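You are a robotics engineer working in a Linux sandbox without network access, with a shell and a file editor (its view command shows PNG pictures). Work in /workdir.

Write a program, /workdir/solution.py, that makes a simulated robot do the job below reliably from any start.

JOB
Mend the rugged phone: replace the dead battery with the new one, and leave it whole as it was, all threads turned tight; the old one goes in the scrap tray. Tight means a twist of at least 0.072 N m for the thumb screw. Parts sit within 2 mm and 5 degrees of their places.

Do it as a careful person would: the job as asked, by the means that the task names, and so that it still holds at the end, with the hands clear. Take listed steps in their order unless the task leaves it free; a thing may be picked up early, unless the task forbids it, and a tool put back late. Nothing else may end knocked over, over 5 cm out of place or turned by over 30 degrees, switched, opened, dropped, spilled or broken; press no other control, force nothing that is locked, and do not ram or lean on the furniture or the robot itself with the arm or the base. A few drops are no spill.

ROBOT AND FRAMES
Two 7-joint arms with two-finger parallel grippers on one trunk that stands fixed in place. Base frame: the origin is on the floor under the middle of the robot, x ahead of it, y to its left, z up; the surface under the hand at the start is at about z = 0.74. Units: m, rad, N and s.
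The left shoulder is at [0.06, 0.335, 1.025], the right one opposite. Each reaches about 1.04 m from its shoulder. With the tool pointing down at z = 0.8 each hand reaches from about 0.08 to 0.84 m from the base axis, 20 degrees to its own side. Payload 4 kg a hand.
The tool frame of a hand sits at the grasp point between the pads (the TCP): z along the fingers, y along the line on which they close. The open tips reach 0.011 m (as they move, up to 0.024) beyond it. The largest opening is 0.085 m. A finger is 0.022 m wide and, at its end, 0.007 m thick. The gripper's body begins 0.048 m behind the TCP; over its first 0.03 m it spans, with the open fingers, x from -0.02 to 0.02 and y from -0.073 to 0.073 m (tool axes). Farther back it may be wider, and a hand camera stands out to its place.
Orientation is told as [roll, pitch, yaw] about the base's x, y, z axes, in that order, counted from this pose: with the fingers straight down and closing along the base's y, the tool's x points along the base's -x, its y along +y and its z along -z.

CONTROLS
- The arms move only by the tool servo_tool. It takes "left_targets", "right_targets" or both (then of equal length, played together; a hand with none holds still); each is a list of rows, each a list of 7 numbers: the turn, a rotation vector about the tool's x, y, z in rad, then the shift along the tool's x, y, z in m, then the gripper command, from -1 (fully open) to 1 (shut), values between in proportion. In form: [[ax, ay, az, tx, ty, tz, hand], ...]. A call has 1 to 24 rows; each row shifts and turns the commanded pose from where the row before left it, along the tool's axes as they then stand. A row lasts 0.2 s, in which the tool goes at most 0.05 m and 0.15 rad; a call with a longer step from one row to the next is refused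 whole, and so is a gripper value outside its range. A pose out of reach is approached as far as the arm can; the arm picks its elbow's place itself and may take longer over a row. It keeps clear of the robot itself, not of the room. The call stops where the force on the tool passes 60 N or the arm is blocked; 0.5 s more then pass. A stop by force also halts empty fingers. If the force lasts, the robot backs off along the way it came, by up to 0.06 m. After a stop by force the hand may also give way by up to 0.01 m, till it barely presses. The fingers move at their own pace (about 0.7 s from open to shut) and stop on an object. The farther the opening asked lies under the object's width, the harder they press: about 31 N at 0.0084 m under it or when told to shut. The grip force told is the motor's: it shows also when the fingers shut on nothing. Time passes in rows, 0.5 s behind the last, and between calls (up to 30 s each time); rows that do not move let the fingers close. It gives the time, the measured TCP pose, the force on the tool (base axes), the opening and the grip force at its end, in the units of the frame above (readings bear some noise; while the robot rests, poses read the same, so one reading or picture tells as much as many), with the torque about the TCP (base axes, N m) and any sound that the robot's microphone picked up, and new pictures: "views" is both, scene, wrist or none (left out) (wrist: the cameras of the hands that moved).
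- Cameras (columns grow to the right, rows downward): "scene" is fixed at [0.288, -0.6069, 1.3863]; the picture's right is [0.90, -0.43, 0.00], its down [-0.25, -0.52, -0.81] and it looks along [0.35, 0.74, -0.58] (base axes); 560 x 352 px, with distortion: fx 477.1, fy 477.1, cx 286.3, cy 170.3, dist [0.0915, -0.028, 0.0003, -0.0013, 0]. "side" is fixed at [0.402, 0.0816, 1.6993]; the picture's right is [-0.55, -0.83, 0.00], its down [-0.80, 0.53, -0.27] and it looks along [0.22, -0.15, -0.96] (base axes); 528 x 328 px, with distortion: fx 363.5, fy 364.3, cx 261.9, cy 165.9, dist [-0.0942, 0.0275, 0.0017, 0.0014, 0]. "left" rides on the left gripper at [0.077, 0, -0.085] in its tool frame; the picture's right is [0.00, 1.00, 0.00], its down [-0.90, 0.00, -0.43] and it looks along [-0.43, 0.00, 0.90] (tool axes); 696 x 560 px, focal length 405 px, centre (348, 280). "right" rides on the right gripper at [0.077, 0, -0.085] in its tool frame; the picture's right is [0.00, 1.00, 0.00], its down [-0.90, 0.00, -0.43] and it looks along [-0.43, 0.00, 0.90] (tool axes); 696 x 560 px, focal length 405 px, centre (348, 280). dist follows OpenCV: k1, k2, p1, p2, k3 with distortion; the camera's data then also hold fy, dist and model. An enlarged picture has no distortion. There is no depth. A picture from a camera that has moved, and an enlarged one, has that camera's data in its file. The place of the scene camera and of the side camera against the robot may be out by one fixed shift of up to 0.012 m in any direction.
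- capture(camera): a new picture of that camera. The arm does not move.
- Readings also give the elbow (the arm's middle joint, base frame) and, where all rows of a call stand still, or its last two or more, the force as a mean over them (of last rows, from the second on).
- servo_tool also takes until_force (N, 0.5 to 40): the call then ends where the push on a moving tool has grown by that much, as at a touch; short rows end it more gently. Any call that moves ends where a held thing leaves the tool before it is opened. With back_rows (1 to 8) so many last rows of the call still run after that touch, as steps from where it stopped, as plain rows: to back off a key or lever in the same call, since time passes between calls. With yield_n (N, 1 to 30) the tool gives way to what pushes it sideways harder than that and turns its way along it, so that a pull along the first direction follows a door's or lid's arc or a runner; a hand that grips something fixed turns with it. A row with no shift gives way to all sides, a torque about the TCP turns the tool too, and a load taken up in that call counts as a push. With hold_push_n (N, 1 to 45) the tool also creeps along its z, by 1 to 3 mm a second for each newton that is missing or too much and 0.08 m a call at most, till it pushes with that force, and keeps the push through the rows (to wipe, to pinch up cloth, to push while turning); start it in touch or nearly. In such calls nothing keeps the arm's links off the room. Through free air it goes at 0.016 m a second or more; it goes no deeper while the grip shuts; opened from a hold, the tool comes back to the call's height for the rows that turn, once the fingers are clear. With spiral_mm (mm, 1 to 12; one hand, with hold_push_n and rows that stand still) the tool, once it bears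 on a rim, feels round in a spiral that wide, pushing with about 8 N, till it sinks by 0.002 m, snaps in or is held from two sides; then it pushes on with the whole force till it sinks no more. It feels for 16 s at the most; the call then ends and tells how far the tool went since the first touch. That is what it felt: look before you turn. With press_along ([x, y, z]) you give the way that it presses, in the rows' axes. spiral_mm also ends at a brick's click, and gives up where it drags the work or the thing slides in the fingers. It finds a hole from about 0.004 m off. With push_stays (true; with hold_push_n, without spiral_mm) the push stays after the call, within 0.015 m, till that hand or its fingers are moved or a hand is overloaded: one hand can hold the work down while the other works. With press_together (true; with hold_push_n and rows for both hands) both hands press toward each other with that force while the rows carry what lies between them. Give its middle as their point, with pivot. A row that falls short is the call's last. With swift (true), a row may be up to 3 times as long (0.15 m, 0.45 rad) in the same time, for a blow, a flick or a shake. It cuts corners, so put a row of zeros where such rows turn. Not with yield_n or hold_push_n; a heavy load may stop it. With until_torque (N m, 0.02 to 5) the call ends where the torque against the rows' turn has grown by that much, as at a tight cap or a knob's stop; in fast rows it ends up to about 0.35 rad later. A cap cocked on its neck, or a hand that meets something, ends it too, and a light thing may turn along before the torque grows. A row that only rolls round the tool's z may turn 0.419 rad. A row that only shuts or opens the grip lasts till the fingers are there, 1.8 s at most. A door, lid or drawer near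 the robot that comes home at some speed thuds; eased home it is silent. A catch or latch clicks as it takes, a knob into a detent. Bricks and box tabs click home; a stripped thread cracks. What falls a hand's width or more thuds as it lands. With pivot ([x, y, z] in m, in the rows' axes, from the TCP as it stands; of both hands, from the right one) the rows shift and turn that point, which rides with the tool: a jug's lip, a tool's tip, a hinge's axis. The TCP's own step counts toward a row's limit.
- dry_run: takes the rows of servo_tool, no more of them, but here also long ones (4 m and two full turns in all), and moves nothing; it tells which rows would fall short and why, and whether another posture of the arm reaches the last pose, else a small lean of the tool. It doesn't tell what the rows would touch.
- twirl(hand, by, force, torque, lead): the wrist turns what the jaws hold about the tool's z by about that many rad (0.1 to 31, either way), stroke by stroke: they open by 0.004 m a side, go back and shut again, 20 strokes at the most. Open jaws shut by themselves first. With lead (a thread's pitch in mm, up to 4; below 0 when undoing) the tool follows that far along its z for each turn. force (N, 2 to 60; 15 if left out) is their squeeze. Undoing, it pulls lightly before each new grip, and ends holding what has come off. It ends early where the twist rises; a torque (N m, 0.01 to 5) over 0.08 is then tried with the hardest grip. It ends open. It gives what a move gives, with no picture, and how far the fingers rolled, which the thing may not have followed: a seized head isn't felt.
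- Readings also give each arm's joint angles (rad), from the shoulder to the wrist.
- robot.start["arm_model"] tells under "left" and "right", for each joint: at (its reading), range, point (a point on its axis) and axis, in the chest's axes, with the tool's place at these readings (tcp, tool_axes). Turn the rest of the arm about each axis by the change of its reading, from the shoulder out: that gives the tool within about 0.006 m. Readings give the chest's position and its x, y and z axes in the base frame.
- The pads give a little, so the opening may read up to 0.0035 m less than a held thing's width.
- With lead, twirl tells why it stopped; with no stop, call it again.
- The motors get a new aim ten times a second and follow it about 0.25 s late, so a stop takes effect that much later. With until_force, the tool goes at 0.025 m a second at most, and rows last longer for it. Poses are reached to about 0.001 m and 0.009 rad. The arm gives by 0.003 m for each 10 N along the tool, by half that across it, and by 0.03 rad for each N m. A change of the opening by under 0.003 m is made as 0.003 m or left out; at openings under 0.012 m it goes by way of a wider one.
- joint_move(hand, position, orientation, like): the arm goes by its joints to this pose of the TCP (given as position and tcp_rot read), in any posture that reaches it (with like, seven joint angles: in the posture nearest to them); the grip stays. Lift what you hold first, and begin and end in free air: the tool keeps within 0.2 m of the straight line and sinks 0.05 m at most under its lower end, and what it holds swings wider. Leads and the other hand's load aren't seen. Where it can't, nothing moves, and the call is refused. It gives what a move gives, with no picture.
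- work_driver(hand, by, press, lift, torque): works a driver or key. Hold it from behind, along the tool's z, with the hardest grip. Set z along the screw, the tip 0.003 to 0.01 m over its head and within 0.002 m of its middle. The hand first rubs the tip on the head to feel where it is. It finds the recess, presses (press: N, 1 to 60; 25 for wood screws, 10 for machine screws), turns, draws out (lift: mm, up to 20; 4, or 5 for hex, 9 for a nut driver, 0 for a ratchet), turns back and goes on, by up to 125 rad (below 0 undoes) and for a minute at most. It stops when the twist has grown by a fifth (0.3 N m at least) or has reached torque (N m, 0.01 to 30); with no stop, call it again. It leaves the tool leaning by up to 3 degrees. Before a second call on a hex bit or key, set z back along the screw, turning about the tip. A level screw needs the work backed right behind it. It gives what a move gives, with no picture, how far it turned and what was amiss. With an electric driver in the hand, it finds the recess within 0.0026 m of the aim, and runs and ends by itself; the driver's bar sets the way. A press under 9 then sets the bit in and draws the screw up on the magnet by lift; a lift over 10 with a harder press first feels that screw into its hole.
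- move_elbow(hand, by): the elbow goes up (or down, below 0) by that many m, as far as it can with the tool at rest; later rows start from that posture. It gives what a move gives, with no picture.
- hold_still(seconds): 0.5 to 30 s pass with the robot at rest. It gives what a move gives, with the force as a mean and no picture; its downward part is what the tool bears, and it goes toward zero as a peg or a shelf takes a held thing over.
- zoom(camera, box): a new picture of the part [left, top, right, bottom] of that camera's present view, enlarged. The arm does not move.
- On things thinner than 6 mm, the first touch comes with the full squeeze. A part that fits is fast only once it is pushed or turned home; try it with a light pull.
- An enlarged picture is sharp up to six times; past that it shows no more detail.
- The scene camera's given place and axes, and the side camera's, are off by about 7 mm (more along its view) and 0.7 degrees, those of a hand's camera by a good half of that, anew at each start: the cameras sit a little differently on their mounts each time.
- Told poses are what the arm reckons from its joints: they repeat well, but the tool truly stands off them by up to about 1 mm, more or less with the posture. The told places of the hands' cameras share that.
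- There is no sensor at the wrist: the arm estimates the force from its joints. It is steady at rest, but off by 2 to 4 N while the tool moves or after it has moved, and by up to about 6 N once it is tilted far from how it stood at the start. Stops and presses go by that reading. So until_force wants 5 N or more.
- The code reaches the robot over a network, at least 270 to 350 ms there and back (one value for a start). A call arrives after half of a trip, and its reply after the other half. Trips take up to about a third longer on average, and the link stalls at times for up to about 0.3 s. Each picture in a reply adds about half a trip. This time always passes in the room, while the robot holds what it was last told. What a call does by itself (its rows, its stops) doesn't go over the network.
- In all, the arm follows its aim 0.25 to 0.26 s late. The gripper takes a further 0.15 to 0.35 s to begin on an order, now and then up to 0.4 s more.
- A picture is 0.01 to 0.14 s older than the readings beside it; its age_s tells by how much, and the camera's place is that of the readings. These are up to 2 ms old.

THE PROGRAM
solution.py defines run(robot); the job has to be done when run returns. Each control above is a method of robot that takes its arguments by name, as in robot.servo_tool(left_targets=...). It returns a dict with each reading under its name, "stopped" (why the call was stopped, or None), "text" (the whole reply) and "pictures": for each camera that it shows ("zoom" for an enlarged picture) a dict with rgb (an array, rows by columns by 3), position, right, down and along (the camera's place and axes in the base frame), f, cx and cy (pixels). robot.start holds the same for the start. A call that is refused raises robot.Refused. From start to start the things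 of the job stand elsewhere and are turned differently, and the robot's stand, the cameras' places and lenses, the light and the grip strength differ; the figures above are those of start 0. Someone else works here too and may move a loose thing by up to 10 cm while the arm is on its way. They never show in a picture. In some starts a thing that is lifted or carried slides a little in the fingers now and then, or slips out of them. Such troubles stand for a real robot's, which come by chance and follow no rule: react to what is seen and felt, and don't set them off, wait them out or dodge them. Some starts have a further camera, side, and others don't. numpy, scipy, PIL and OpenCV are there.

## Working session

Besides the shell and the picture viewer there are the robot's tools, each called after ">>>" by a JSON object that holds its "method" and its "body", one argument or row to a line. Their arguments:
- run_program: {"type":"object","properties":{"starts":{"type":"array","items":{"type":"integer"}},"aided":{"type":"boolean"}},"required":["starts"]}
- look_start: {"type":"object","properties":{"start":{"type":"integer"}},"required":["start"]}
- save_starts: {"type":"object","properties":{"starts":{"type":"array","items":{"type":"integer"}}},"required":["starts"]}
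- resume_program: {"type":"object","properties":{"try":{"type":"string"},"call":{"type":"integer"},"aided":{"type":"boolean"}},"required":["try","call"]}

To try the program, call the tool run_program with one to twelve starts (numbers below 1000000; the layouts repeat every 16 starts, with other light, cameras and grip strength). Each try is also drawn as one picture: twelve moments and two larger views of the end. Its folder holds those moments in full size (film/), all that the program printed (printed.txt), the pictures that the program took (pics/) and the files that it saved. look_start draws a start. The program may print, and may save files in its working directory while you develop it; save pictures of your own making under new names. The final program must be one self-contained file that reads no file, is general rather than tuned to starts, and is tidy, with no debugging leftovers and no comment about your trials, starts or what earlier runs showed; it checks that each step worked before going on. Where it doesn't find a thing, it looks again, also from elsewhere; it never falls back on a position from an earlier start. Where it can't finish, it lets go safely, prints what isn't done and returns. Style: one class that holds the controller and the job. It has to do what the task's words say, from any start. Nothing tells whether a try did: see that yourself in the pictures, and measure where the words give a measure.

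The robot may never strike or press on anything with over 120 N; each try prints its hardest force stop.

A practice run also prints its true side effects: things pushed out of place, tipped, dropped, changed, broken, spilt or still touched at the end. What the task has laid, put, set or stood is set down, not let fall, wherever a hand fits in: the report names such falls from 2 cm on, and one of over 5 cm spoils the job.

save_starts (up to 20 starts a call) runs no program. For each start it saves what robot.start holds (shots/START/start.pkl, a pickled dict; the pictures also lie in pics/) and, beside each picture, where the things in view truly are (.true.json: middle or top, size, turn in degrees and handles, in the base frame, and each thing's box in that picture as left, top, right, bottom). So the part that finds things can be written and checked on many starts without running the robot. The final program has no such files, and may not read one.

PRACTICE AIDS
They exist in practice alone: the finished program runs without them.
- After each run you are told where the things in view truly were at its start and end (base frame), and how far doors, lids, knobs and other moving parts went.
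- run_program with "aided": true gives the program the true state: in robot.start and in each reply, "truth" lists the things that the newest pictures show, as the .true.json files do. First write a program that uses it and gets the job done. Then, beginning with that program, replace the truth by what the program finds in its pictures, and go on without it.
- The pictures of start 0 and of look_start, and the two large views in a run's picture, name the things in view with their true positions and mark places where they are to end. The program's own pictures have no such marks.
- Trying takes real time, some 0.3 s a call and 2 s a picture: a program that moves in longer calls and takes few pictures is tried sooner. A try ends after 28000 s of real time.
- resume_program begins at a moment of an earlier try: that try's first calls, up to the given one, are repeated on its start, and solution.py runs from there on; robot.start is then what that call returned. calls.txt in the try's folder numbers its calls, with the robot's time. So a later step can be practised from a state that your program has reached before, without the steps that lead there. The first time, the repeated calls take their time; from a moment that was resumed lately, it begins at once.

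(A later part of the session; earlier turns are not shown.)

```bash
cd /workdir; ls; wc -l job.py; sed -n 1,330p job.py
```

```text
__pycache__
cal0.py
cal1.py
chaos.py
collect.py
drops.py
ds.py
e1.py
e2.py
e3.py
e4.py
e5.py
e6.py
ed.py
fix0.npy
fix1.npy
fix2.npy
fix4.npy
fix7.npy
fix8.npy
fixA1.npy
geo.py
geo2.py
harness.py
ik.py
job.py
job_v1.py
job_v10.py
job_v2.py
job_v3.py
job_v4.py
job_v5.py
job_v6.py
job_v7.py
job_v8.py
job_v9.py
lib.py
m_scene.png
m_side.png
mont.py
off.py
pic.py
pics
pulls.py
raw.py
runs
scan.py
shots
show_truth.py
slips.py
solution.py
start0
stub.py
summ.sh
t1.py
t10.py
t11.py
t12.py
t13.py
t14.py
t15.pkl
t15.py
t16.py
t17.py
t2.py
t3.py
t4.py
t40.py
t41.pkl
t41.py
t42.py
t43.py
t44.py
t5.py
t6.py
t7.py
t8.py
t9.py
tri.py
v.png
v1.png
v2.png
vis.py
vt.py
1174 job.py
"""Replace the battery of a rugged phone that lies in a jig.

The right hand does the work and looks with its own camera; the left hand holds the phone
down while the clips are pulled. The two thumb screws stay standing in the cover.

A hand's stance is (x, y, z, yaw, lean, roll): the point between its shut fingertips, its heading
(the way its camera looks), and how far its wrist is tipped toward that heading and sideways.
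A part's frame lies in the middle of its top face. The phone's frame lies in the middle of
the bay, level with the rim, with x toward the phone's lenses.
"""
from collections import namedtuple

import cv2
import numpy as np
from scipy.optimize import least_squares
from scipy.spatial.transform import Rotation

PI = np.pi
View = namedtuple('View', 'rgb camera focal centre')
Part = namedtuple('Part', 'name size colour outline marks seat turn depth entry')


class Trouble(Exception):
    """A step has not worked."""


# ---------------------------------------------------------------------------- geometry

def frame(x=0.0, y=0.0, z=0.0, yaw=0.0, pitch=0.0, roll=0.0):
    pose = np.eye(4)
    pose[:3, :3] = Rotation.from_euler('xyz', [roll, pitch, yaw]).as_matrix()
    pose[:3, 3] = x, y, z
    return pose


def placed(pose, points):
    return np.asarray(points, float) @ pose[:3, :3].T + pose[:3, 3]


def heading(pose):
    return np.arctan2(pose[1, 0], pose[0, 0])


def tilt(pose):
    return np.arccos(min(1.0, pose[2, 2]))


def nearest_angle(angle, near, period=2 * PI):
    return angle - period * np.round((angle - near) / period)


def stance_at(point, yaw, lean=0.0):
    return np.array([*point, yaw, lean, 0.0])


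def stance_of(pose, near_yaw):
    roll, lean, yaw = Rotation.from_matrix(pose[:3, :3]).as_euler('xyz')
    return np.array([*pose[:3, 3], nearest_angle(yaw, near_yaw), lean, roll])


def up(height, normal=(0, 0, 1)):
    """The change of a stance that lifts it by a height, upright or along a normal."""
    return np.r_[height * np.array(normal), 0.0, 0.0, 0.0]


# ---------------------------------------------------------------------------- the robot

TIP = 0.024                         # from the TCP to the shut fingertips
TOOL = frame(z=TIP, pitch=PI)       # the tool's frame in the hand's frame
SHOULDER = np.array([0.06, -0.335, 1.025])
WRIST, REACH = 0.3335, 0.716        # fingertips to wrist; right shoulder to wrist at the most
CAMERA = frame(-0.077, 0, 0.109, PI / 2, 0, PI - 0.4454)   # right, down and along, in the hand's frame
WIDE = 0.085
LEFT_REST, RIGHT_READY = stance_at((0.38, 0.28, 1.03), 2.1), stance_at((0.48, -0.22, 1.02), -0.2)
LEFT_RESTING = [0.2, 0.1, 0, 1.8, 0, 1.3, 0.8]                  # joint angles
LEFT_HOLDING = [0.35, 0.85, 0, 2.1, 0.6, -0.95, -0.1]           # elbow in, clear of the wall
RIGHT_WORKING = [-0.3, 0.5, -0.95, 1.45, 0.42, 1.42, 2.3]       # elbow out, the wrist free to roll


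def tip_rise(opening, lean=0.0):
    """How far the fingers' lowest corner stands above the stance's point."""
    rise = np.interp(opening, [0.016, 0.03, 0.045, 0.055, 0.065, 0.075, 0.085],
                     [0.0, 0.0007, 0.0026, 0.0043, 0.0066, 0.0096, 0.0133])
    return rise * np.cos(lean) - 0.011 * abs(np.sin(lean))


def stretch(stance):
    return np.linalg.norm(placed(frame(*stance), [0, 0, WRIST]) - SHOULDER)


def bearing(point):
    return np.arctan2(point[1] - SHOULDER[1], point[0] - SHOULDER[0])


def within_reach(point, yaw):
    """The most upright stance at a point that the right arm reaches."""
    side = -1 if np.cos(yaw - bearing(point)) > 0 else 1
    stances = [stance_at(point, yaw, side * lean) for lean in np.arange(0, 0.7, 0.02)]
    return next((s for s in stances if stretch(s) <= REACH), min(stances, key=stretch))


def drawn_in(stance):
    """A stance, pulled level toward the right shoulder as far as the arm's reach needs."""
    wrist = placed(frame(*stance), [0, 0, WRIST]) - SHOULDER
    excess = max(0.0, 1 - np.sqrt(REACH ** 2 - wrist[2] ** 2) / np.linalg.norm(wrist[:2]))
    return stance - np.r_[excess * wrist[:2], 0, 0, 0, 0]


def roll_range(point):
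    """The headings between which the right wrist rolls freely over a point."""
    return bearing(point) - 5.75, bearing(point) - 0.15


def line(start, goal, step, turn=0.14):
    """Stances from start (left out) to goal, at most a step and a turn apart."""
    change = goal - start
    length = np.linalg.norm(change[:3]) + TIP * np.linalg.norm(change[4:])
    count = max(length / step, np.linalg.norm(change[3:]) / turn)
    return list(np.linspace(start, goal, int(count) + 2)[1:])


def stroke_on(axis):
    """The stances of one stroke round an upright screw, by rising heading; the tips end at axis."""
    strokes = []
    for lean in (0, 0.2, 0.25, 0.3, 0.35, 0.4, 0.45):
        aside = 0.005 if lean else 0.0
        stances = [stance_at(axis - [aside * np.cos(yaw), aside * np.sin(yaw), tip_rise(HEAD, lean)], yaw, lean)
                   for yaw in np.arange(*roll_range(axis), 0.147 if lean else 0.399)]
        strokes.append([stance for stance in stances if stretch(stance + up(0.004)) <= REACH])
        if len(strokes[-1]) >= 15:
            break
    return max(strokes, key=len)


# ---------------------------------------------------------------------------- the things

def box_edge(x, z, length, width, tone):
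    """Rows of point, outward normal and tone: the mix of R, G and B that falls outward."""
    rows = []
    for nx, ny, half, run in ((1, 0, length, width), (-1, 0, length, width),
                              (0, 1, width, length), (0, -1, width, length)):
        for t in np.linspace(0.0012 - run / 2, run / 2 - 0.0012, int(run / 0.002) + 1):
            rows.append([x + nx * half / 2 - ny * t, ny * half / 2 + nx * t, z, nx, ny, 0, *tone])
    return np.array(rows)


def ring_edge(x, z, radius, tone):
    return np.array([[x + radius * np.cos(a), radius * np.sin(a), z, np.cos(a), np.sin(a), 0, *tone]
                     for a in np.arange(20) * PI / 10])


SCREW_X, HEAD, HEAD_HEIGHT, PITCH = 0.0591, 0.016, 0.009, 0.0007
FREE_TURNS = 5.0                    # the turns after which a screw leaves its thread
TIGHT = 0.1                         # the twist at which a screw is taken to be tight
CARRY = 0.008                       # of a carried part's underside over the phone's rim
MAT_Z, TABLE_Z = -0.0255, -0.0295   # below the phone's rim
NOMINAL_RIM = 0.769
TABLE_COLOUR = np.array([1.06, 1.0, 0.84])
SURE = 0.8                          # the merit from which a sighting is beyond doubt
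LEVEL = 0.035                       # the tilt up to which a part counts as lying flat
STRIPES = np.vstack([box_edge(0.011 * i, 0.0008, 0.004, 0.04, (-1, 0, 0)) for i in range(-3, 4)])
OPEN_PHONE = np.vstack([ring_edge(SCREW_X, 0, 0.0025, (0, 0, -1)), ring_edge(-SCREW_X, 0, 0.0025, (0, 0, -1)),
                        box_edge(0, 0, 0.1068, 0.0468, (0, 0, -1))])
PHONE_SIDES = np.array([[x, side * 0.039, 0, 0, side, 0, -1, 0, 0]
                        for side in (1, -1) for x in np.arange(0.02, 0.055, 0.002)])
SCREW_HOLE = ring_edge(0, 0, 0.0025, (0, 0, -1))
BRACKET_EDGE = box_edge(0, 0, 0.0118, 0.0539, (0.7, 0.3, 0))
CONNECTOR_EDGE = box_edge(0, 0, 0.0359, 0.0149, (1, -0.3, -0.7))
COVER_EDGE = np.vstack([STRIPES, box_edge(0, 0, 0.134, 0.058, (1, 0, -1))])
LABEL_X, LABEL_SIZE = -0.0173, (0.0105, 0.0355)
NEW_LABEL = box_edge(LABEL_X, 0.0002, *LABEL_SIZE, (1, 0, 0))
DEAD_LABEL = box_edge(LABEL_X, 0.0002, *LABEL_SIZE, (1, -1, 0))

# marks: the edges that show best; seat: x and z in the phone's frame; turn: the hand's heading against the
# part's; depth: of the fingertips below the top face; entry: the height over the seat where it can first catch.
COVER = Part('cover', (0.134, 0.058, 0.0109), 'orange', COVER_EDGE, COVER_EDGE, (0, 0.0053), -PI, 0.0045, 0.0063)
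BRACKET = Part('bracket', (0.012, 0.054, 0.005), 'white', BRACKET_EDGE, BRACKET_EDGE,
               (-0.012, -0.0005), -1.5 * PI, 0.0042, 0.0058)
CONNECTOR = Part('connector', (0.036, 0.015, 0.008), 'warm', CONNECTOR_EDGE, CONNECTOR_EDGE,
                 (0.0281, -0.0005), -PI, 0.0043, 0.004)
NEW_BATTERY = Part('new battery', (0.054, 0.045, 0.007), 'green',
                   np.vstack([NEW_LABEL, box_edge(0, 0, 0.054, 0.045, (-0.3, 1, -0.5))]), NEW_LABEL,
                   (-0.008, -0.0056), -0.5 * PI, 0.0045, 0.013)
DEAD_BATTERY = NEW_BATTERY._replace(
    name='dead battery', colour='grey', marks=DEAD_LABEL,
    outline=np.vstack([DEAD_LABEL, DEAD_LABEL, box_edge(0, 0, 0.054, 0.045, (0, 0, 0))]))
TRAY = Part('scrap tray', (0.11, 0.13, 0.026), 'red', *[None] * 6)
MAT = Part('mat', (0.216, 0.216, 0.004), 'blue', *[None] * 6)
CLIPS = (BRACKET.name, CONNECTOR.name)
BATTERIES = {DEAD_BATTERY.name: 'red', NEW_BATTERY.name: 'white'}   # with the colours of their labels

# The views of the cover that calibrate the hand's camera: aim (x, y), heading and height.
SURVEY = ((-0.05, -0.05, 0, 0.22), (0, -0.09, 0, 0.19), (0, 0.09, 0, 0.19), (0, 0, 0, 0.15),
          (0, 0, -0.5 * PI, 0.15), (-0.08, 0, -0.5 * PI, 0.19), (0, 0, -1.5 * PI, 0.15),
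          (-0.03, -0.03, -PI, 0.19), (0, 0.08, -PI, 0.17), (0, -0.08, -PI, 0.17), (0, 0, -PI, 0.15))
# The offsets at which a part is tried in its seat.
SEARCH = 0.00065 * np.array([(0, 0), (0, -1), (0, 1), (-1, 0), (1, 0), (-1, -1), (1, 1), (1, -1), (-1, 1), (0, 0),
                             (0, -2), (0, 2), (-2, 0), (2, 0), (-1, -2), (1, 2), (1, -2), (-1, 2)])


# ---------------------------------------------------------------------------- seeing

def project(view, points):
    local = (points - view.camera[:3, 3]) @ view.camera[:3, :3]
    return view.centre + view.focal * local[..., :2] / np.maximum(local[..., 2:], 1e-3)


def sample(image, pixels, outside=0):
    pixels = np.clip(pixels, -1e4, 1e4).astype(np.float32)
    return cv2.remap(image, pixels[..., 0], pixels[..., 1], cv2.INTER_LINEAR, borderValue=outside)


def ground_grid(centre, half, z, step=0.002):
    offsets = np.arange(-half, half + step / 2, step)
    x, y = np.meshgrid(centre[0] + offsets, centre[1] + offsets, indexing='ij')
    return np.stack([x, y, np.full_like(x, z)], -1)


def colour_map(rgb, colour):
    """1 where the picture has the colour, -1 where it has another, 0 where it is too dark to tell."""
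    r, g, b = cv2.GaussianBlur(rgb, (0, 0), 1.0).transpose(2, 0, 1)
    value = np.maximum(np.maximum(r, g), b)
    light = np.percentile(value[::8, ::8], 75)
    mask = {'orange': (g < 0.82 * r) & (b < 0.62 * r) & (g - b > 0.14 * r),
            'warm': (g < 0.88 * r) & (b < 0.8 * r) & (g - b > 0.04 * r),
            'grey': (np.minimum(r, b) > 0.78 * value) & (value < 0.72 * light),
            'red': (g < 0.62 * r) & (g - b < 0.12 * r),
            'green': (g > 1.2 * r) & (g > 1.08 * b),
            'blue': (b > 1.15 * g) & (b > 1.5 * r),
            'white': (b > 0.88 * r) & (r > 0.72 * b) & (r > 0.7 * light),
            'table': (r > 0.85 * g) & (g > 0.8 * r) & (b < g) & (b > 0.6 * g) & (g > 0.45 * light)}[colour]
    return np.where(mask & (value > 0.2 * light), 1, np.where(value > 0.4 * light, -1, 0)).astype(np.float32)


def white_balance(rgb):
    """The gains that give the table in a picture its plain colour."""
    table = rgb[colour_map(rgb, 'table') > 0]
    if len(table) < 5000:
        return np.ones(3)
    colour = np.median(table, 0)
    return np.clip(TABLE_COLOUR * colour[1] / colour, 0.88, 1.12)


def inside(points, pose, length, width):
    local = (points - pose[:3, 3]) @ pose[:3, :3]
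    return (abs(local[..., 0]) <= length / 2) & (abs(local[..., 1]) <= width / 2)


def spot(view, part, centre, half, z, count=1, penalty=1):
    """The best matches of a part's coloured top at height z, as (score, pose); its colour round it counts against."""
    length, width = part.size[:2]
    grid = ground_grid(centre, half + length / 2, z)
    colours = sample(colour_map(view.rgb, part.colour), project(view, grid))
    if part.name in BATTERIES:      # fill in what is printed on it
        colours = cv2.morphologyEx(colours, cv2.MORPH_CLOSE, np.ones((2 * round(80 * min(length, width)) + 1,) * 2))
    stencil = ground_grid((0, 0), 0.002 * np.ceil(np.hypot(length, width) / 0.004 + 6), 0)
    yaws = np.arange(-15, 15) * PI / 30
    scores = []
    for yaw in yaws:
        core, longer, wider = (inside(stencil, frame(yaw=yaw), length + dx, width + dy).astype(np.float32)
                               for dx, dy in ((0, 0), (0.02, 0), (0, 0.02)))
        band = sum((grown - core) / (grown - core).sum() for grown in (longer, wider)) * penalty / 2
        scores.append(cv2.filter2D(colours, -1, core / core.sum(), borderType=cv2.BORDER_CONSTANT)
                      - cv2.filter2D(colours.clip(0), -1, band, borderType=cv2.BORDER_CONSTANT))
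    scores = np.array(scores)
    matches = []
    for _ in range(count):
        k, i, j = np.unravel_index(scores.argmax(), scores.shape)
        matches.append((scores[k, i, j], frame(*grid[i, j], yaws[k])))
        scores[:, np.linalg.norm(grid - grid[i, j], axis=-1) < max(length, width) / 2] = -1
    return matches


def image_normals(view, outline, pose):
    points, outward = placed(pose, outline[:, :3]), outline[:, 3:6] @ pose[:3, :3].T
    pixels = project(view, points)
    along = project(view, points + 1e-4 * np.cross(pose[:3, 2], outward)) - pixels
    normals = along[:, ::-1] * [1, -1] / np.linalg.norm(along, axis=1, keepdims=True)
    return pixels, normals * np.sign(((project(view, points + 1e-4 * outward) - pixels) * normals).sum(1))[:, None]


def contrast(fall, tone):
    """How much a tone falls across an edge; where none is given, how much the colour changes."""
    return np.where(tone.any(-1), (fall * tone).sum(-1), abs(fall).mean(-1))


def snap(view, outline, pose, span, turn=0.06):
    """Shifts and turns a pose in its own plane to where the outline meets the most edges."""
    soft = cv2.GaussianBlur(view.rgb, (0, 0), 1.2)
    shifts = ground_grid((0, 0), span, 0, 0.0008).reshape(-1, 1, 3)
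    best = []
    for yaw in np.linspace(-turn, turn, 2 * int(np.ceil(turn / 0.03)) + 1):
        turned = pose @ frame(yaw=yaw)
        normals = image_normals(view, outline, turned)[1]
        pixels = project(view, placed(turned, outline[:, :3] + shifts))
        fall = contrast(sample(soft, pixels - 1.5 * normals) - sample(soft, pixels + 1.5 * normals), outline[:, 6:])
        score = (fall / (abs(fall) + 20)).mean(1)
        best.append((score.max(), turned @ frame(*shifts[score.argmax(), 0])))
    return max(best, key=lambda match: match[0])[1]


def find_edges(view, outline, pose, reach):
    """For each outline point: the edge near it in the picture, its normal, and whether it is clear."""
    pixels, normals = image_normals(view, outline, pose)
    steps = np.arange(-reach - 1.5, reach + 1.6, 0.5)
    line = pixels[:, None] + steps[:, None] * normals[:, None]
    profile = sum(sample(view.rgb, line + side * normals[:, None, ::-1] * [1, -1]) for side in (-1, 0, 1)) / 3
    fall = contrast(profile[:, :-4] - profile[:, 4:], outline[:, None, 6:])
    rows, peak = np.arange(len(fall)), fall[:, 1:-1].argmax(1) + 1
    before, top, after = fall[rows, peak - 1], fall[rows, peak], fall[rows, peak + 1]
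    offset = steps[peak + 2] + 0.25 * np.clip((before - after) / np.minimum(before - 2 * top + after, -1e-6), -2, 2)
    in_view = (pixels > 8).all(1) & (pixels < np.array(view.rgb.shape[1::-1]) - 8).all(1)
    return pixels + offset[:, None] * normals, normals, in_view & (top > 7) & (top >= before) & (top >= after)


def misfit(view, outline, pose, edges):
    pixels, normals, clear = edges
    return ((project(view, placed(pose, outline[:, :3])) - pixels) * normals).sum(1)[clear]


FLAT = np.array([3e-3, 3e-3, 1e-6, 0.1, 1e-5, 1e-5])
LYING = np.array([5e-3, 5e-3, 5e-3, 0.1, 1e-5, 1e-5])
FREE = np.array([5e-3, 5e-3, 5e-3, 0.1, 0.1, 0.1])


def fit(view, outline, start, slack):
    """The pose that lays an outline on its edges, and the share of the outline that then agrees."""
    change = np.zeros(6)
    for reach in (3.5, 2.5, 2):
        edges = find_edges(view, outline, start @ frame(*change * slack), reach)
```

```bash
cd /workdir; sed -n 330,760p job.py
```

```text
        edges = find_edges(view, outline, start @ frame(*change * slack), reach)
        change = least_squares(lambda c: np.r_[misfit(view, outline, start @ frame(*c * slack), edges), 0.5 * c],
                               change, loss='cauchy', f_scale=0.5, max_nfev=25).x
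    pose = start @ frame(*change * slack)
    return pose, (abs(misfit(view, outline, pose, edges)) < 1).sum() / len(outline)


def match(view, part, rough):
    """Fits a part from a rough pose: lying flat, unless a tilt explains the picture clearly better."""
    level = frame(*rough[:3, 3], heading(rough))
    flat = fit(view, part.outline, snap(view, part.outline, level, 0.005), LYING)
    starts = [flat[0], snap(view, part.outline, rough, 0.003, 0)]
    if 0.3 < flat[1] < 0.8:
        starts += [snap(view, part.outline, flat[0] @ frame(0, 0, 0, 0, *slope), 0.004, 0.03)
                   for slope in ((0.35, 0), (-0.35, 0), (0, 0.35), (0, -0.35))]
    tilted = max((fit(view, part.outline, start, FREE) for start in starts), key=lambda found: found[1])
    return tilted if tilted[1] > flat[1] + 0.1 else flat


def right_way(view, pose):
    """Tells whether a battery's body lies on that side of its label on which a pose has it."""
    def colours(offsets):
        points = [[(LABEL_X + x, y, 0) for y in np.linspace(-0.016, 0.016, 17)] for x in offsets]
        return sample(view.rgb, project(view, placed(pose, points)))

    body = np.median(colours((-0.0075, 0.0075)), axis=(0, 1))
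    here, opposite = (np.median(abs(colours(way * np.arange(0.012, 0.042, 0.002)) - body).sum(-1)) for way in (1, -1))
    return here < opposite


def merit(view, part, pose, share):
    """How well a match is borne out: a clip has an edge on every side and a plain top."""
    if part.name not in CLIPS:
        return share if part is COVER or right_way(view, pose) else 0.0
    edges = find_edges(view, part.outline, pose, 2)
    agrees = edges[2].copy()
    agrees[edges[2]] = abs(misfit(view, part.outline, pose, edges)) < 1
    weakest = min(agrees[part.outline[:, 3:5] @ side > 0].mean() for side in ((1, 0), (-1, 0), (0, 1), (0, -1)))
    top = sample(view.rgb, project(view, placed(pose, 0.4 * part.outline[None, :, :3]))).sum(-1)[0]
    roughness = np.mean(abs(np.diff(top))) / (top.mean() + 1)
    return share - 0.35 * (1 - weakest) - 3 * max(0.0, roughness - 0.05)


def rough_poses(view, part, near, half):
    """Where a part may lie: at a pose, or at its height and up to a distance from it."""
    yield near
    for score, patch in spot(view, part, near[:3, 3], half, near[2, 3], count=4):
        yaw = nearest_angle(heading(patch), heading(near), PI)
        if score > 0.25:
            yield from (frame(*patch[:3, 3], yaw + way * PI / 2) for way in range(4 if part.name in BATTERIES else 1))
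    if part.name in BATTERIES:
        label = part._replace(size=LABEL_SIZE, colour=BATTERIES[part.name])
        for score, patch in spot(view, label, near[:3, 3], half + 0.02, near[2, 3], count=3, penalty=3):
            if score > 0.1:
                yield from (patch @ frame(yaw=way) @ frame(-LABEL_X) for way in (0, PI))


def sightings(view, part, near, half):
    """Where a part is seen, at the height of a pose and up to a distance from it: (merit, pose), the best first."""
    found = []
    for rough in rough_poses(view, part, near, half):
        pose, share = match(view, part, rough)
        if share > 0.6 and abs(pose[2, 3] - near[2, 3]) < 0.025:
            found.append((merit(view, part, pose, share), pose))
            if found[-1][0] > 0.9:
                break
    return sorted((sighting for sighting in found if sighting[0] > 0.3), key=lambda sighting: -sighting[0])


def recognise(view, part, near, half):
    """The best sighting of a part; with no merit and no pose if there is none."""
    return next(iter(sightings(view, part, near, half)), (0.0, None))


def slide_along(view, marks, pose, direction):
    """How far a part lies off a pose in one direction, by the edges that face that way; None if unseen."""
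    marks = marks[marks[:, 3:6] @ pose[:3, :3].T @ direction > 0.9]
    if not len(marks):
        return None
    shifts = np.arange(-0.0045, 0.0045, 0.00005)
    points = placed(pose, marks[:, :3]) + shifts[:, None, None] * direction
    soft = cv2.GaussianBlur(view.rgb, (0, 0), 1.0)
    inner, outer = (sample(soft, project(view, points + side * direction)) for side in (-0.0004, 0.0004))
    fall = ((inner - outer) * marks[:, 6:]).sum(-1).mean(1)
    return shifts[fall.argmax()] if fall.max() > 8 else None


def free_spots(view, centre, half, z, size, colour, count):
    """Separate places of a given size where nothing lies; those of the colour and near the centre first."""
    grid = ground_grid(centre, half, z)
    pixels = project(view, grid)
    soft = cv2.GaussianBlur(np.log(view.rgb + 20), (0, 0), 1.5)
    slope = np.hypot(*np.gradient(soft, axis=(0, 1))).max(-1).astype(np.float32)
    ground = np.maximum(colour_map(view.rgb, 'blue'), colour_map(view.rgb, 'table'))
    taken = (sample(slope, pixels, 1) > 0.03) | (sample(ground, pixels) < 0.5)
    other = sample(colour_map(view.rgb, colour), pixels) < 0.5
    window = (int(size[1] / 0.002), int(size[0] / 0.002))
    cost = (cv2.blur(30 * taken + 0.3 * other, window, borderType=cv2.BORDER_REPLICATE)
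            + np.linalg.norm(grid[..., :2] - centre[:2], axis=-1))
    spots = []
    for _ in range(count):
        spots.append(grid[np.unravel_index(cost.argmin(), cost.shape)])
        cost[(abs(grid - spots[-1])[..., :2] < 0.85 * np.array(size)).all(-1)] = np.inf
    return spots


def corrected(view, fix):
    return view._replace(camera=view.camera @ frame(*fix))


def calibrate(views, poses, z):
    """The hand camera's mounting error and the cover's pose, from views of its stripes at height z."""
    scale = np.array([1e-3] * 3 + [3e-3] * 3 + [1e-3, 1e-3, 3e-3, 1e-4])
    edges = [find_edges(view, STRIPES, pose, 2) for view, pose in zip(views, poses)]

    def unpack(unknowns):
        values = unknowns * scale
        outline = STRIPES + np.pad(STRIPES[:, 3:6] * values[9], ((0, 0), (0, 6)))
        return values[:6], frame(*poses[-1][:2, 3] + values[6:8], z, heading(poses[-1]) + values[8]), outline

    def errors(unknowns):
        fix, cover, outline = unpack(unknowns)
        return [misfit(corrected(view, fix), outline, cover, found) for view, found in zip(views, edges)]

    solved = least_squares(lambda unknowns: np.concatenate(errors(unknowns) + [0.1 * unknowns[:6]]),
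                           np.zeros(10), loss='soft_l1', f_scale=0.3).x
    return *unpack(solved)[:2], max(np.median(abs(error)) for error in errors(solved))


# ---------------------------------------------------------------------------- the job

class Mender:
    """The controller and the job."""

    def __init__(self, robot):
        self.robot, self.reply = robot, robot.start
        self.faults = (Trouble, robot.Refused, ValueError, cv2.error)   # the last two come of unusable pictures
        self.opening = {'left': WIDE, 'right': WIDE}
        self.stance, self.aim = {}, {}
        for hand in self.opening:
            self.follow(hand)
        self.camera_fix, self.gains = np.zeros(6), np.ones(3)
        self.phone = frame(0.64, -0.05, NOMINAL_RIM)
        self.places = {}            # where each thing was last seen or put
        self.spots = []             # free places to put things down
        self.load = None            # the part in the right hand
        self.held = None            # its pose in the hand's frame
        self.undone = {1: 0.0, -1: 0.0}   # turns, for the far and the near screw
        self.head_top = {}          # of each screw when it is tight
        self.snapped = False

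    # ------------------------------------------------------------------------ moving

    def hand_pose(self, hand='right'):
        roll, pitch, yaw = self.reply[hand + '_tcp_rot']
        return frame(*self.reply[hand + '_position'], yaw, pitch, roll) @ frame(z=-TIP)

    def follow(self, hand):
        """Goes on from where the hand really is."""
        pose = self.hand_pose(hand)
        self.aim[hand] = pose @ TOOL
        self.stance[hand] = stance_of(pose, np.mean(roll_range(pose[:3, 3])) if hand == 'right' else 1.0)

    def play(self, steps, hand='right', **options):
        """Runs (stance, opening) pairs as rows; tells whether the arm got through them all."""
        for first in range(0, len(steps), 24):
            batch, rows = steps[first:first + 24], []
            path = np.array([self.stance[hand]] + [stance for stance, _ in batch])
            for stance, opening in batch:
                change = np.linalg.inv(self.aim[hand]) @ frame(*stance) @ TOOL
                row = np.r_[Rotation.from_matrix(change[:3, :3]).as_rotvec(), change[:3, 3]]
                row = np.where(abs(row) < [3e-4] * 3 + [1e-4] * 3, 0, row.round(4))
                change[:3, :3], change[:3, 3] = Rotation.from_rotvec(row[:3]).as_matrix(), row[3:]
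                self.aim[hand] = self.aim[hand] @ change
                rows.append([*row.tolist(), float(np.clip(1 - 2 * opening / WIDE, -1, 1))])
            self.stance[hand], self.opening[hand] = batch[-1]
            self.reply = self.robot.servo_tool(**{hand + '_targets': rows}, **options)
            self.snapped |= any(text.startswith('heard') and 'snap' in text for text in self.reply['text'].splitlines())
            stopped = self.reply['stopped'] or ('out of reach' if 'out of reach' in self.reply['text'] else '')
            if stopped:
                self.follow(hand)
            if "row's line" in stopped:
                way = np.linspace(path[:-1], path[1:], 200).reshape(-1, 6)
                distance = np.linalg.norm((way - self.stance[hand]) * np.repeat([1, 0.2], 3), axis=1)
                self.stance[hand] = way[distance.argmin()]
                self.aim[hand] = frame(*self.stance[hand]) @ TOOL
            if self.load and ('left the tool' in stopped or self.reply['right_width'] < self.opening['right'] + 0.004):
                self.lose_load()
            if stopped:
                return False
        return True

    def trim(self, share):
        """Lets the next rows make up for a share of the right hand's level error."""
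        self.aim['right'][:2, 3] += share * (self.reply['right_position'] - self.aim['right'][:3, 3])[:2]

    def move(self, *path, hand='right', opening=None, step=0.04, turn=0.14, **options):
        """Goes through stances in straight lines, and comes to rest at each."""
        opening = self.opening[hand] if opening is None else opening
        stances = []
        for start, goal in zip((self.stance[hand], *path), path):
            if abs(goal - start).max() > 1e-4 or goal is path[-1]:
                stances += line(start, goal, step, turn) + [goal]
        if hand == 'right':
            stances = [drawn_in(stance) for stance in stances]
        return self.play([(stance, opening) for stance in stances], hand, **options)

    def headroom(self, stance):
        """How far a stance lies above the height at which the hand and its load clear the things on the table."""
        if not self.load:
            return stance[2] - self.phone[2, 3] - 0.035
        corners = [(x, y, -1) for x in (-0.5, 0.5) for y in (-0.5, 0.5)] * np.array(self.load.size)
        return placed(frame(*stance) @ self.held, corners)[:, 2].min() - self.phone[2, 3] - CARRY

    def travel(self, goal, opening=None, exact=True):
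        """Takes the right hand to a stance by a way that clears the things on the table."""
        path = [stance + up(max(0, -self.headroom(stance))) for stance in (self.stance['right'], goal)] + [goal]
        pace = {} if self.load else dict(step=0.05, turn=0.42, swift=True)
        if not self.move(*path, opening=opening, **pace) and (exact or self.reply['stopped']):
            raise Trouble('the right hand did not get through: ' + (self.reply['stopped'] or 'out of reach'))
        self.aim['right'][:3, 3] += 0.4 * (self.reply['right_position'] - self.aim['right'][:3, 3])

    def swing(self, hand, stance, posture, retries=5):
        """Takes a hand to a stance by its joints, into a given posture; the way is not always found at once."""
        try:
            self.reply = self.robot.joint_move(hand=hand, position=(frame(*stance) @ TOOL)[:3, 3].tolist(),
                                               orientation=[0.0, float(stance[4]), float(stance[3])], like=posture)
        except self.robot.Refused:
            if not retries:
                raise
            return self.swing(hand, stance, posture, retries - 1)
        self.follow(hand)
        if self.reply['stopped']:
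            raise Trouble(f'the {hand} hand did not get through: ' + self.reply['stopped'])

    def rise(self, height, step=0.004, hand='right'):
        return self.move(self.stance[hand] + up(height), hand=hand, step=step)

    def grip(self, opening, hand='right'):
        self.play([(self.stance[hand], opening)], hand)
        return self.reply[hand + '_width']

    def touch(self, target, normal=(0, 0, 1), hand='right'):
        """Lowers the hand onto something that should stop it at a point; gives how high above that it ends."""
        gap = np.inf
        for _ in range(4):
            here = self.stance[hand]
            goal = here + up((target - here[:3]) @ normal - 0.009, normal)
            free = self.play([(stance, self.opening[hand]) for stance in line(here, goal, 0.0018)], hand, until_force=6)
            before, gap = gap, (self.hand_pose(hand)[:3, 3] - target) @ normal
            if free or gap < 0.001 or gap > before - 0.0004:
                break
        return gap

    def feel(self, point, yaw=-PI, push=False, doubt=0.0):
        """The height at which the shut fingertips meet something near a point, whose height may be in doubt."""
        stance = within_reach(point + [0, 0, 0.012], yaw) + up(-0.012)
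        stance[:3] -= 0.008 * np.sign(stance[4]) * frame(yaw=yaw)[:3, 0] + [0, 0, tip_rise(0, stance[4])]
        self.travel(stance + up(0.007 + doubt), 0.0)
        self.touch(stance[:3] - [0, 0, doubt])
        if push:
            self.push()
        height = point[2] + self.hand_pose()[2, 3] - stance[2]
        self.rise(0.01)
        return height

    def push(self):
        """Pushes down firmly on what the right hand touches, and eases off again."""
        self.move(self.stance['right'] + up(-0.027), step=0.002, until_force=32)
        self.rise(self.hand_pose()[2, 3] - self.stance['right'][2])

    def bear_down(self, stances, force, hand='right', **options):
        """Goes through stances while the shut fingertips press straight down."""
        down = -self.aim[hand][2, :3]
        self.play([(stance, 0.0) for stance in stances], hand, hold_push_n=force, press_along=down.tolist(), **options)

    # ------------------------------------------------------------------------ looking

    def picture(self):
        shot = self.robot.capture(camera='right')['pictures']['right']
        return corrected(View(np.float32(shot['rgb'] * self.gains), self.hand_pose() @ CAMERA, shot['f'],
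                              np.array([shot['cx'], shot['cy']]) - 0.5), self.camera_fix)

    def look(self, point, yaw, height=0.15):
        """A picture of a point, from the empty right hand's camera at a height above it."""
        hand = point + placed(frame(yaw=yaw), CAMERA[:3, 2] * height / CAMERA[2, 2] - CAMERA[:3, 3])
        hand[2] = max(hand[2], self.phone[2, 3] + 0.015)
        self.travel(stance_at(hand, yaw), WIDE, exact=False)
        return self.picture()

    def sweep(self, centre, z):
        """Wide views of a place and then of its surroundings, each with the point that it is aimed at."""
        for dx, dy in ((0, 0), (-0.05, -0.15), (-0.05, 0.15), (-0.2, -0.05), (-0.15, -0.3), (-0.2, 0.2)):
            point = np.array([centre[0] + dx, centre[1] + dy, z])
            yield self.look(point, bearing(point) - 0.4, 0.3), point

    def grasp_yaw(self, pose, turn):
        low, high = roll_range(pose[:3, 3])
        return nearest_angle(heading(pose) + turn, np.clip(turn, low + PI / 2, high - PI / 2), PI)

    def measure(self, part, guess):
        """A close look at a part near where it should be; gives its pose, or None."""
        view = self.look(guess[:3, 3], self.grasp_yaw(guess, part.turn))
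        pose, share = fit(view, part.marks, snap(view, part.marks, guess, 0.004), FLAT)
        if share > 0.85 and tilt(guess) < LEVEL:
            return pose
        grade, pose = recognise(view, part, guess, 0.05)
        return pose if grade > SURE or grade and np.linalg.norm(pose[:2, 3] - guess[:2, 3]) < 0.01 else None

    def leads(self, part, centre):
        """Poses at which a part seems to lie in wide views, on the table or on the phone."""
        rim = self.phone[2, 3]
        for view, point in self.sweep(centre, rim + MAT_Z):
            found = [sighting for around, half, z in ((point, 0.2, rim + MAT_Z + part.size[2]),
                                                      (self.phone[:3, 3], 0.12, rim + 0.004))
                     for sighting in sightings(view, part, frame(*around[:2], z, heading(self.phone)), half)
                     if sighting[1][0, 3] < self.phone[0, 3] + 0.14]
            yield from sorted(found, key=lambda sighting: -sighting[0])[:2]

    def seek(self, part, centre):
        """Seeks a part in its seat and then all round, until a close look leaves no doubt; else takes the best."""
        self.free_phone()
        pose = self.measure(part, self.seat_of(part)) if self.on_phone(frame(*centre[:2])) else None
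        if pose is not None:
            return pose
        best, followed = (0.0, None), []
        for grade, lead in self.leads(part, centre):
            if grade > SURE or all(np.linalg.norm(lead[:2, 3] - place) > 0.015 for place in followed):
                followed.append(lead[:2, 3])
                view = self.look(lead[:3, 3], self.grasp_yaw(lead, part.turn))
                best = max(best, recognise(view, part, lead, 0.05), key=lambda sighting: sighting[0])
            if best[0] > SURE:
                break
        if not best[0]:
            raise Trouble(f'the {part.name} was not found')
        return best[1]

    def find(self, part):
        """A part's pose, by a close look where it was last or else by a search."""
        guess = self.places[part.name]
        pose = None if np.isnan(guess[2, 3]) else self.measure(part, guess)
        self.places[part.name] = self.seek(part, guess[:3, 3]) if pose is None else pose
        return self.places[part.name]

    def place_of(self, part):
        """Where a part was last seen or put; one that has been lost is sought."""
        return self.find(part) if np.isnan(self.places[part.name][2, 3]) else self.places[part.name]

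    def find_area(self, area, z):
        """The pose of the mat or the tray, from a view that is aimed at it."""
        guess = self.places.get(area.name, self.phone)
        for view, point in self.sweep(guess[:3, 3], z):
            score, pose = spot(view, area, point, 0.25, z)[0]
            if score > 0.25 and np.linalg.norm(pose[:2, 3] - point[:2]) > 0.04:
                point = pose[:3, 3]
                score, pose = spot(self.look(point, bearing(point) - 0.4, 0.3), area, point, 0.1, z)[0]
            if score > 0.35:
                self.places[area.name] = pose
                return pose
        raise Trouble(f'the {area.name} was not found')

    def choose_spots(self, part):
        """Looks for free places for a part: on the mat, or for the cover on the table before it."""
        centre, size, colour = self.places[MAT.name][:3, 3], (max(0.07, part.size[0] + 0.036), 0.07), 'blue'
        if part is COVER:
            centre, size, colour = centre + [-0.19, 0.04, TABLE_Z - MAT_Z], (0.16, 0.11), 'table'
        view = self.look(centre, bearing(centre) - 0.4, 0.26)
        self.spots = free_spots(view, centre, 0.17, centre[2], size, colour, 3)

    def measure_phone(self, yaw):
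        """Measures the open phone by its bay and its screw holes; gives the picture."""
        for turn in (0, 0.4, -0.4):
            view = self.look(self.phone[:3, 3], yaw + turn)
            pose, share = fit(view, OPEN_PHONE, snap(view, OPEN_PHONE, self.phone, 0.002, 0.03), FLAT)
            if share > 0.45:
                self.phone = pose
                return view
        raise Trouble('the open phone was not seen in its jig')

    def hole_spacing(self):
        """How far apart the phone's screw holes seem to be; farther when the phone has been raised."""
        view = self.picture()
        far, near = (fit(view, SCREW_HOLE, snap(view, SCREW_HOLE, self.phone @ frame(x), 0.006, 0), FLAT)[0]
                     for x in (SCREW_X, -SCREW_X))
        return np.linalg.norm(far[:3, 3] - near[:3, 3])

    def phone_swell(self):
        """How much too wide the phone seems to be; more when it has been raised."""
        view = self.picture()
        return sum(slide_along(view, PHONE_SIDES, self.phone, side * self.phone[:3, 1]) or 0.0 for side in (1, -1))

    def seat_of(self, part):
        return self.phone @ frame(part.seat[0], 0, part.seat[1])

    def in_seat(self, part, pose, within=0.003):
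        return np.linalg.norm(pose[:3, 3] - self.seat_of(part)[:3, 3]) < within and tilt(pose) < 0.12

    def on_phone(self, pose):
        return inside(pose[:3, 3], self.phone, 0.2, 0.11)

    def find_tray(self):
        return self.find_area(TRAY, self.phone[2, 3] + MAT_Z + TRAY.size[2] / 2)

    def scrapped(self):
        """Looks whether the dead battery lies in the tray."""
        tray, top = self.find_tray(), self.phone[2, 3] + MAT_Z + DEAD_BATTERY.size[2]
        view = self.look(tray[:3, 3], bearing(tray[:3, 3]) - 0.4, 0.2)
        score, pose = spot(view, DEAD_BATTERY, tray[:3, 3], 0.02, top)[0]
        return inside((pose if score > 0.5 else self.find(DEAD_BATTERY))[:3, 3], tray, *TRAY.size[:2])

    def load_offset(self):
        """How far the held part lies off its assumed place along the hand's x; None if it isn't seen."""
        hand = self.hand_pose()
        return slide_along(self.picture(), self.load.marks, hand @ self.held, hand[:3, 0])

    # ------------------------------------------------------------------------ handling

    def straddles_tray(self, stance, opening):
        """Tells whether the open fingers would have a wall of the tray between them."""
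        tips = [[(x, side * (opening / 2 + 0.005), 0) for x in (-0.011, 0.011)] for side in (1, -1)]
        return inside(placed(frame(*stance), tips), self.places[TRAY.name], *TRAY.size[:2]).any(1).sum() == 1

    def take(self, part, pose, turn, aside=0.0, upright=False):
        """Grips a part and lifts it a little; tells whether the fingers got hold of it."""
        yaw, rim = self.grasp_yaw(pose, turn), self.phone[2, 3]
        width = part.size[1] if abs(np.cos(turn)) > 0.5 else part.size[0]
        opening, seated, flat = width + 0.009, self.in_seat(part, pose), tilt(pose) < LEVEL
        if flat or seated:
            pose = frame(*pose[:2, 3], (self.seat_of(part) if seated else pose)[2, 3], heading(pose))
        elif upright:       # the fingers reach down to the lower edge of the tilted part
            grasp = pose @ frame(yaw=yaw - heading(pose)) @ frame(aside)
```

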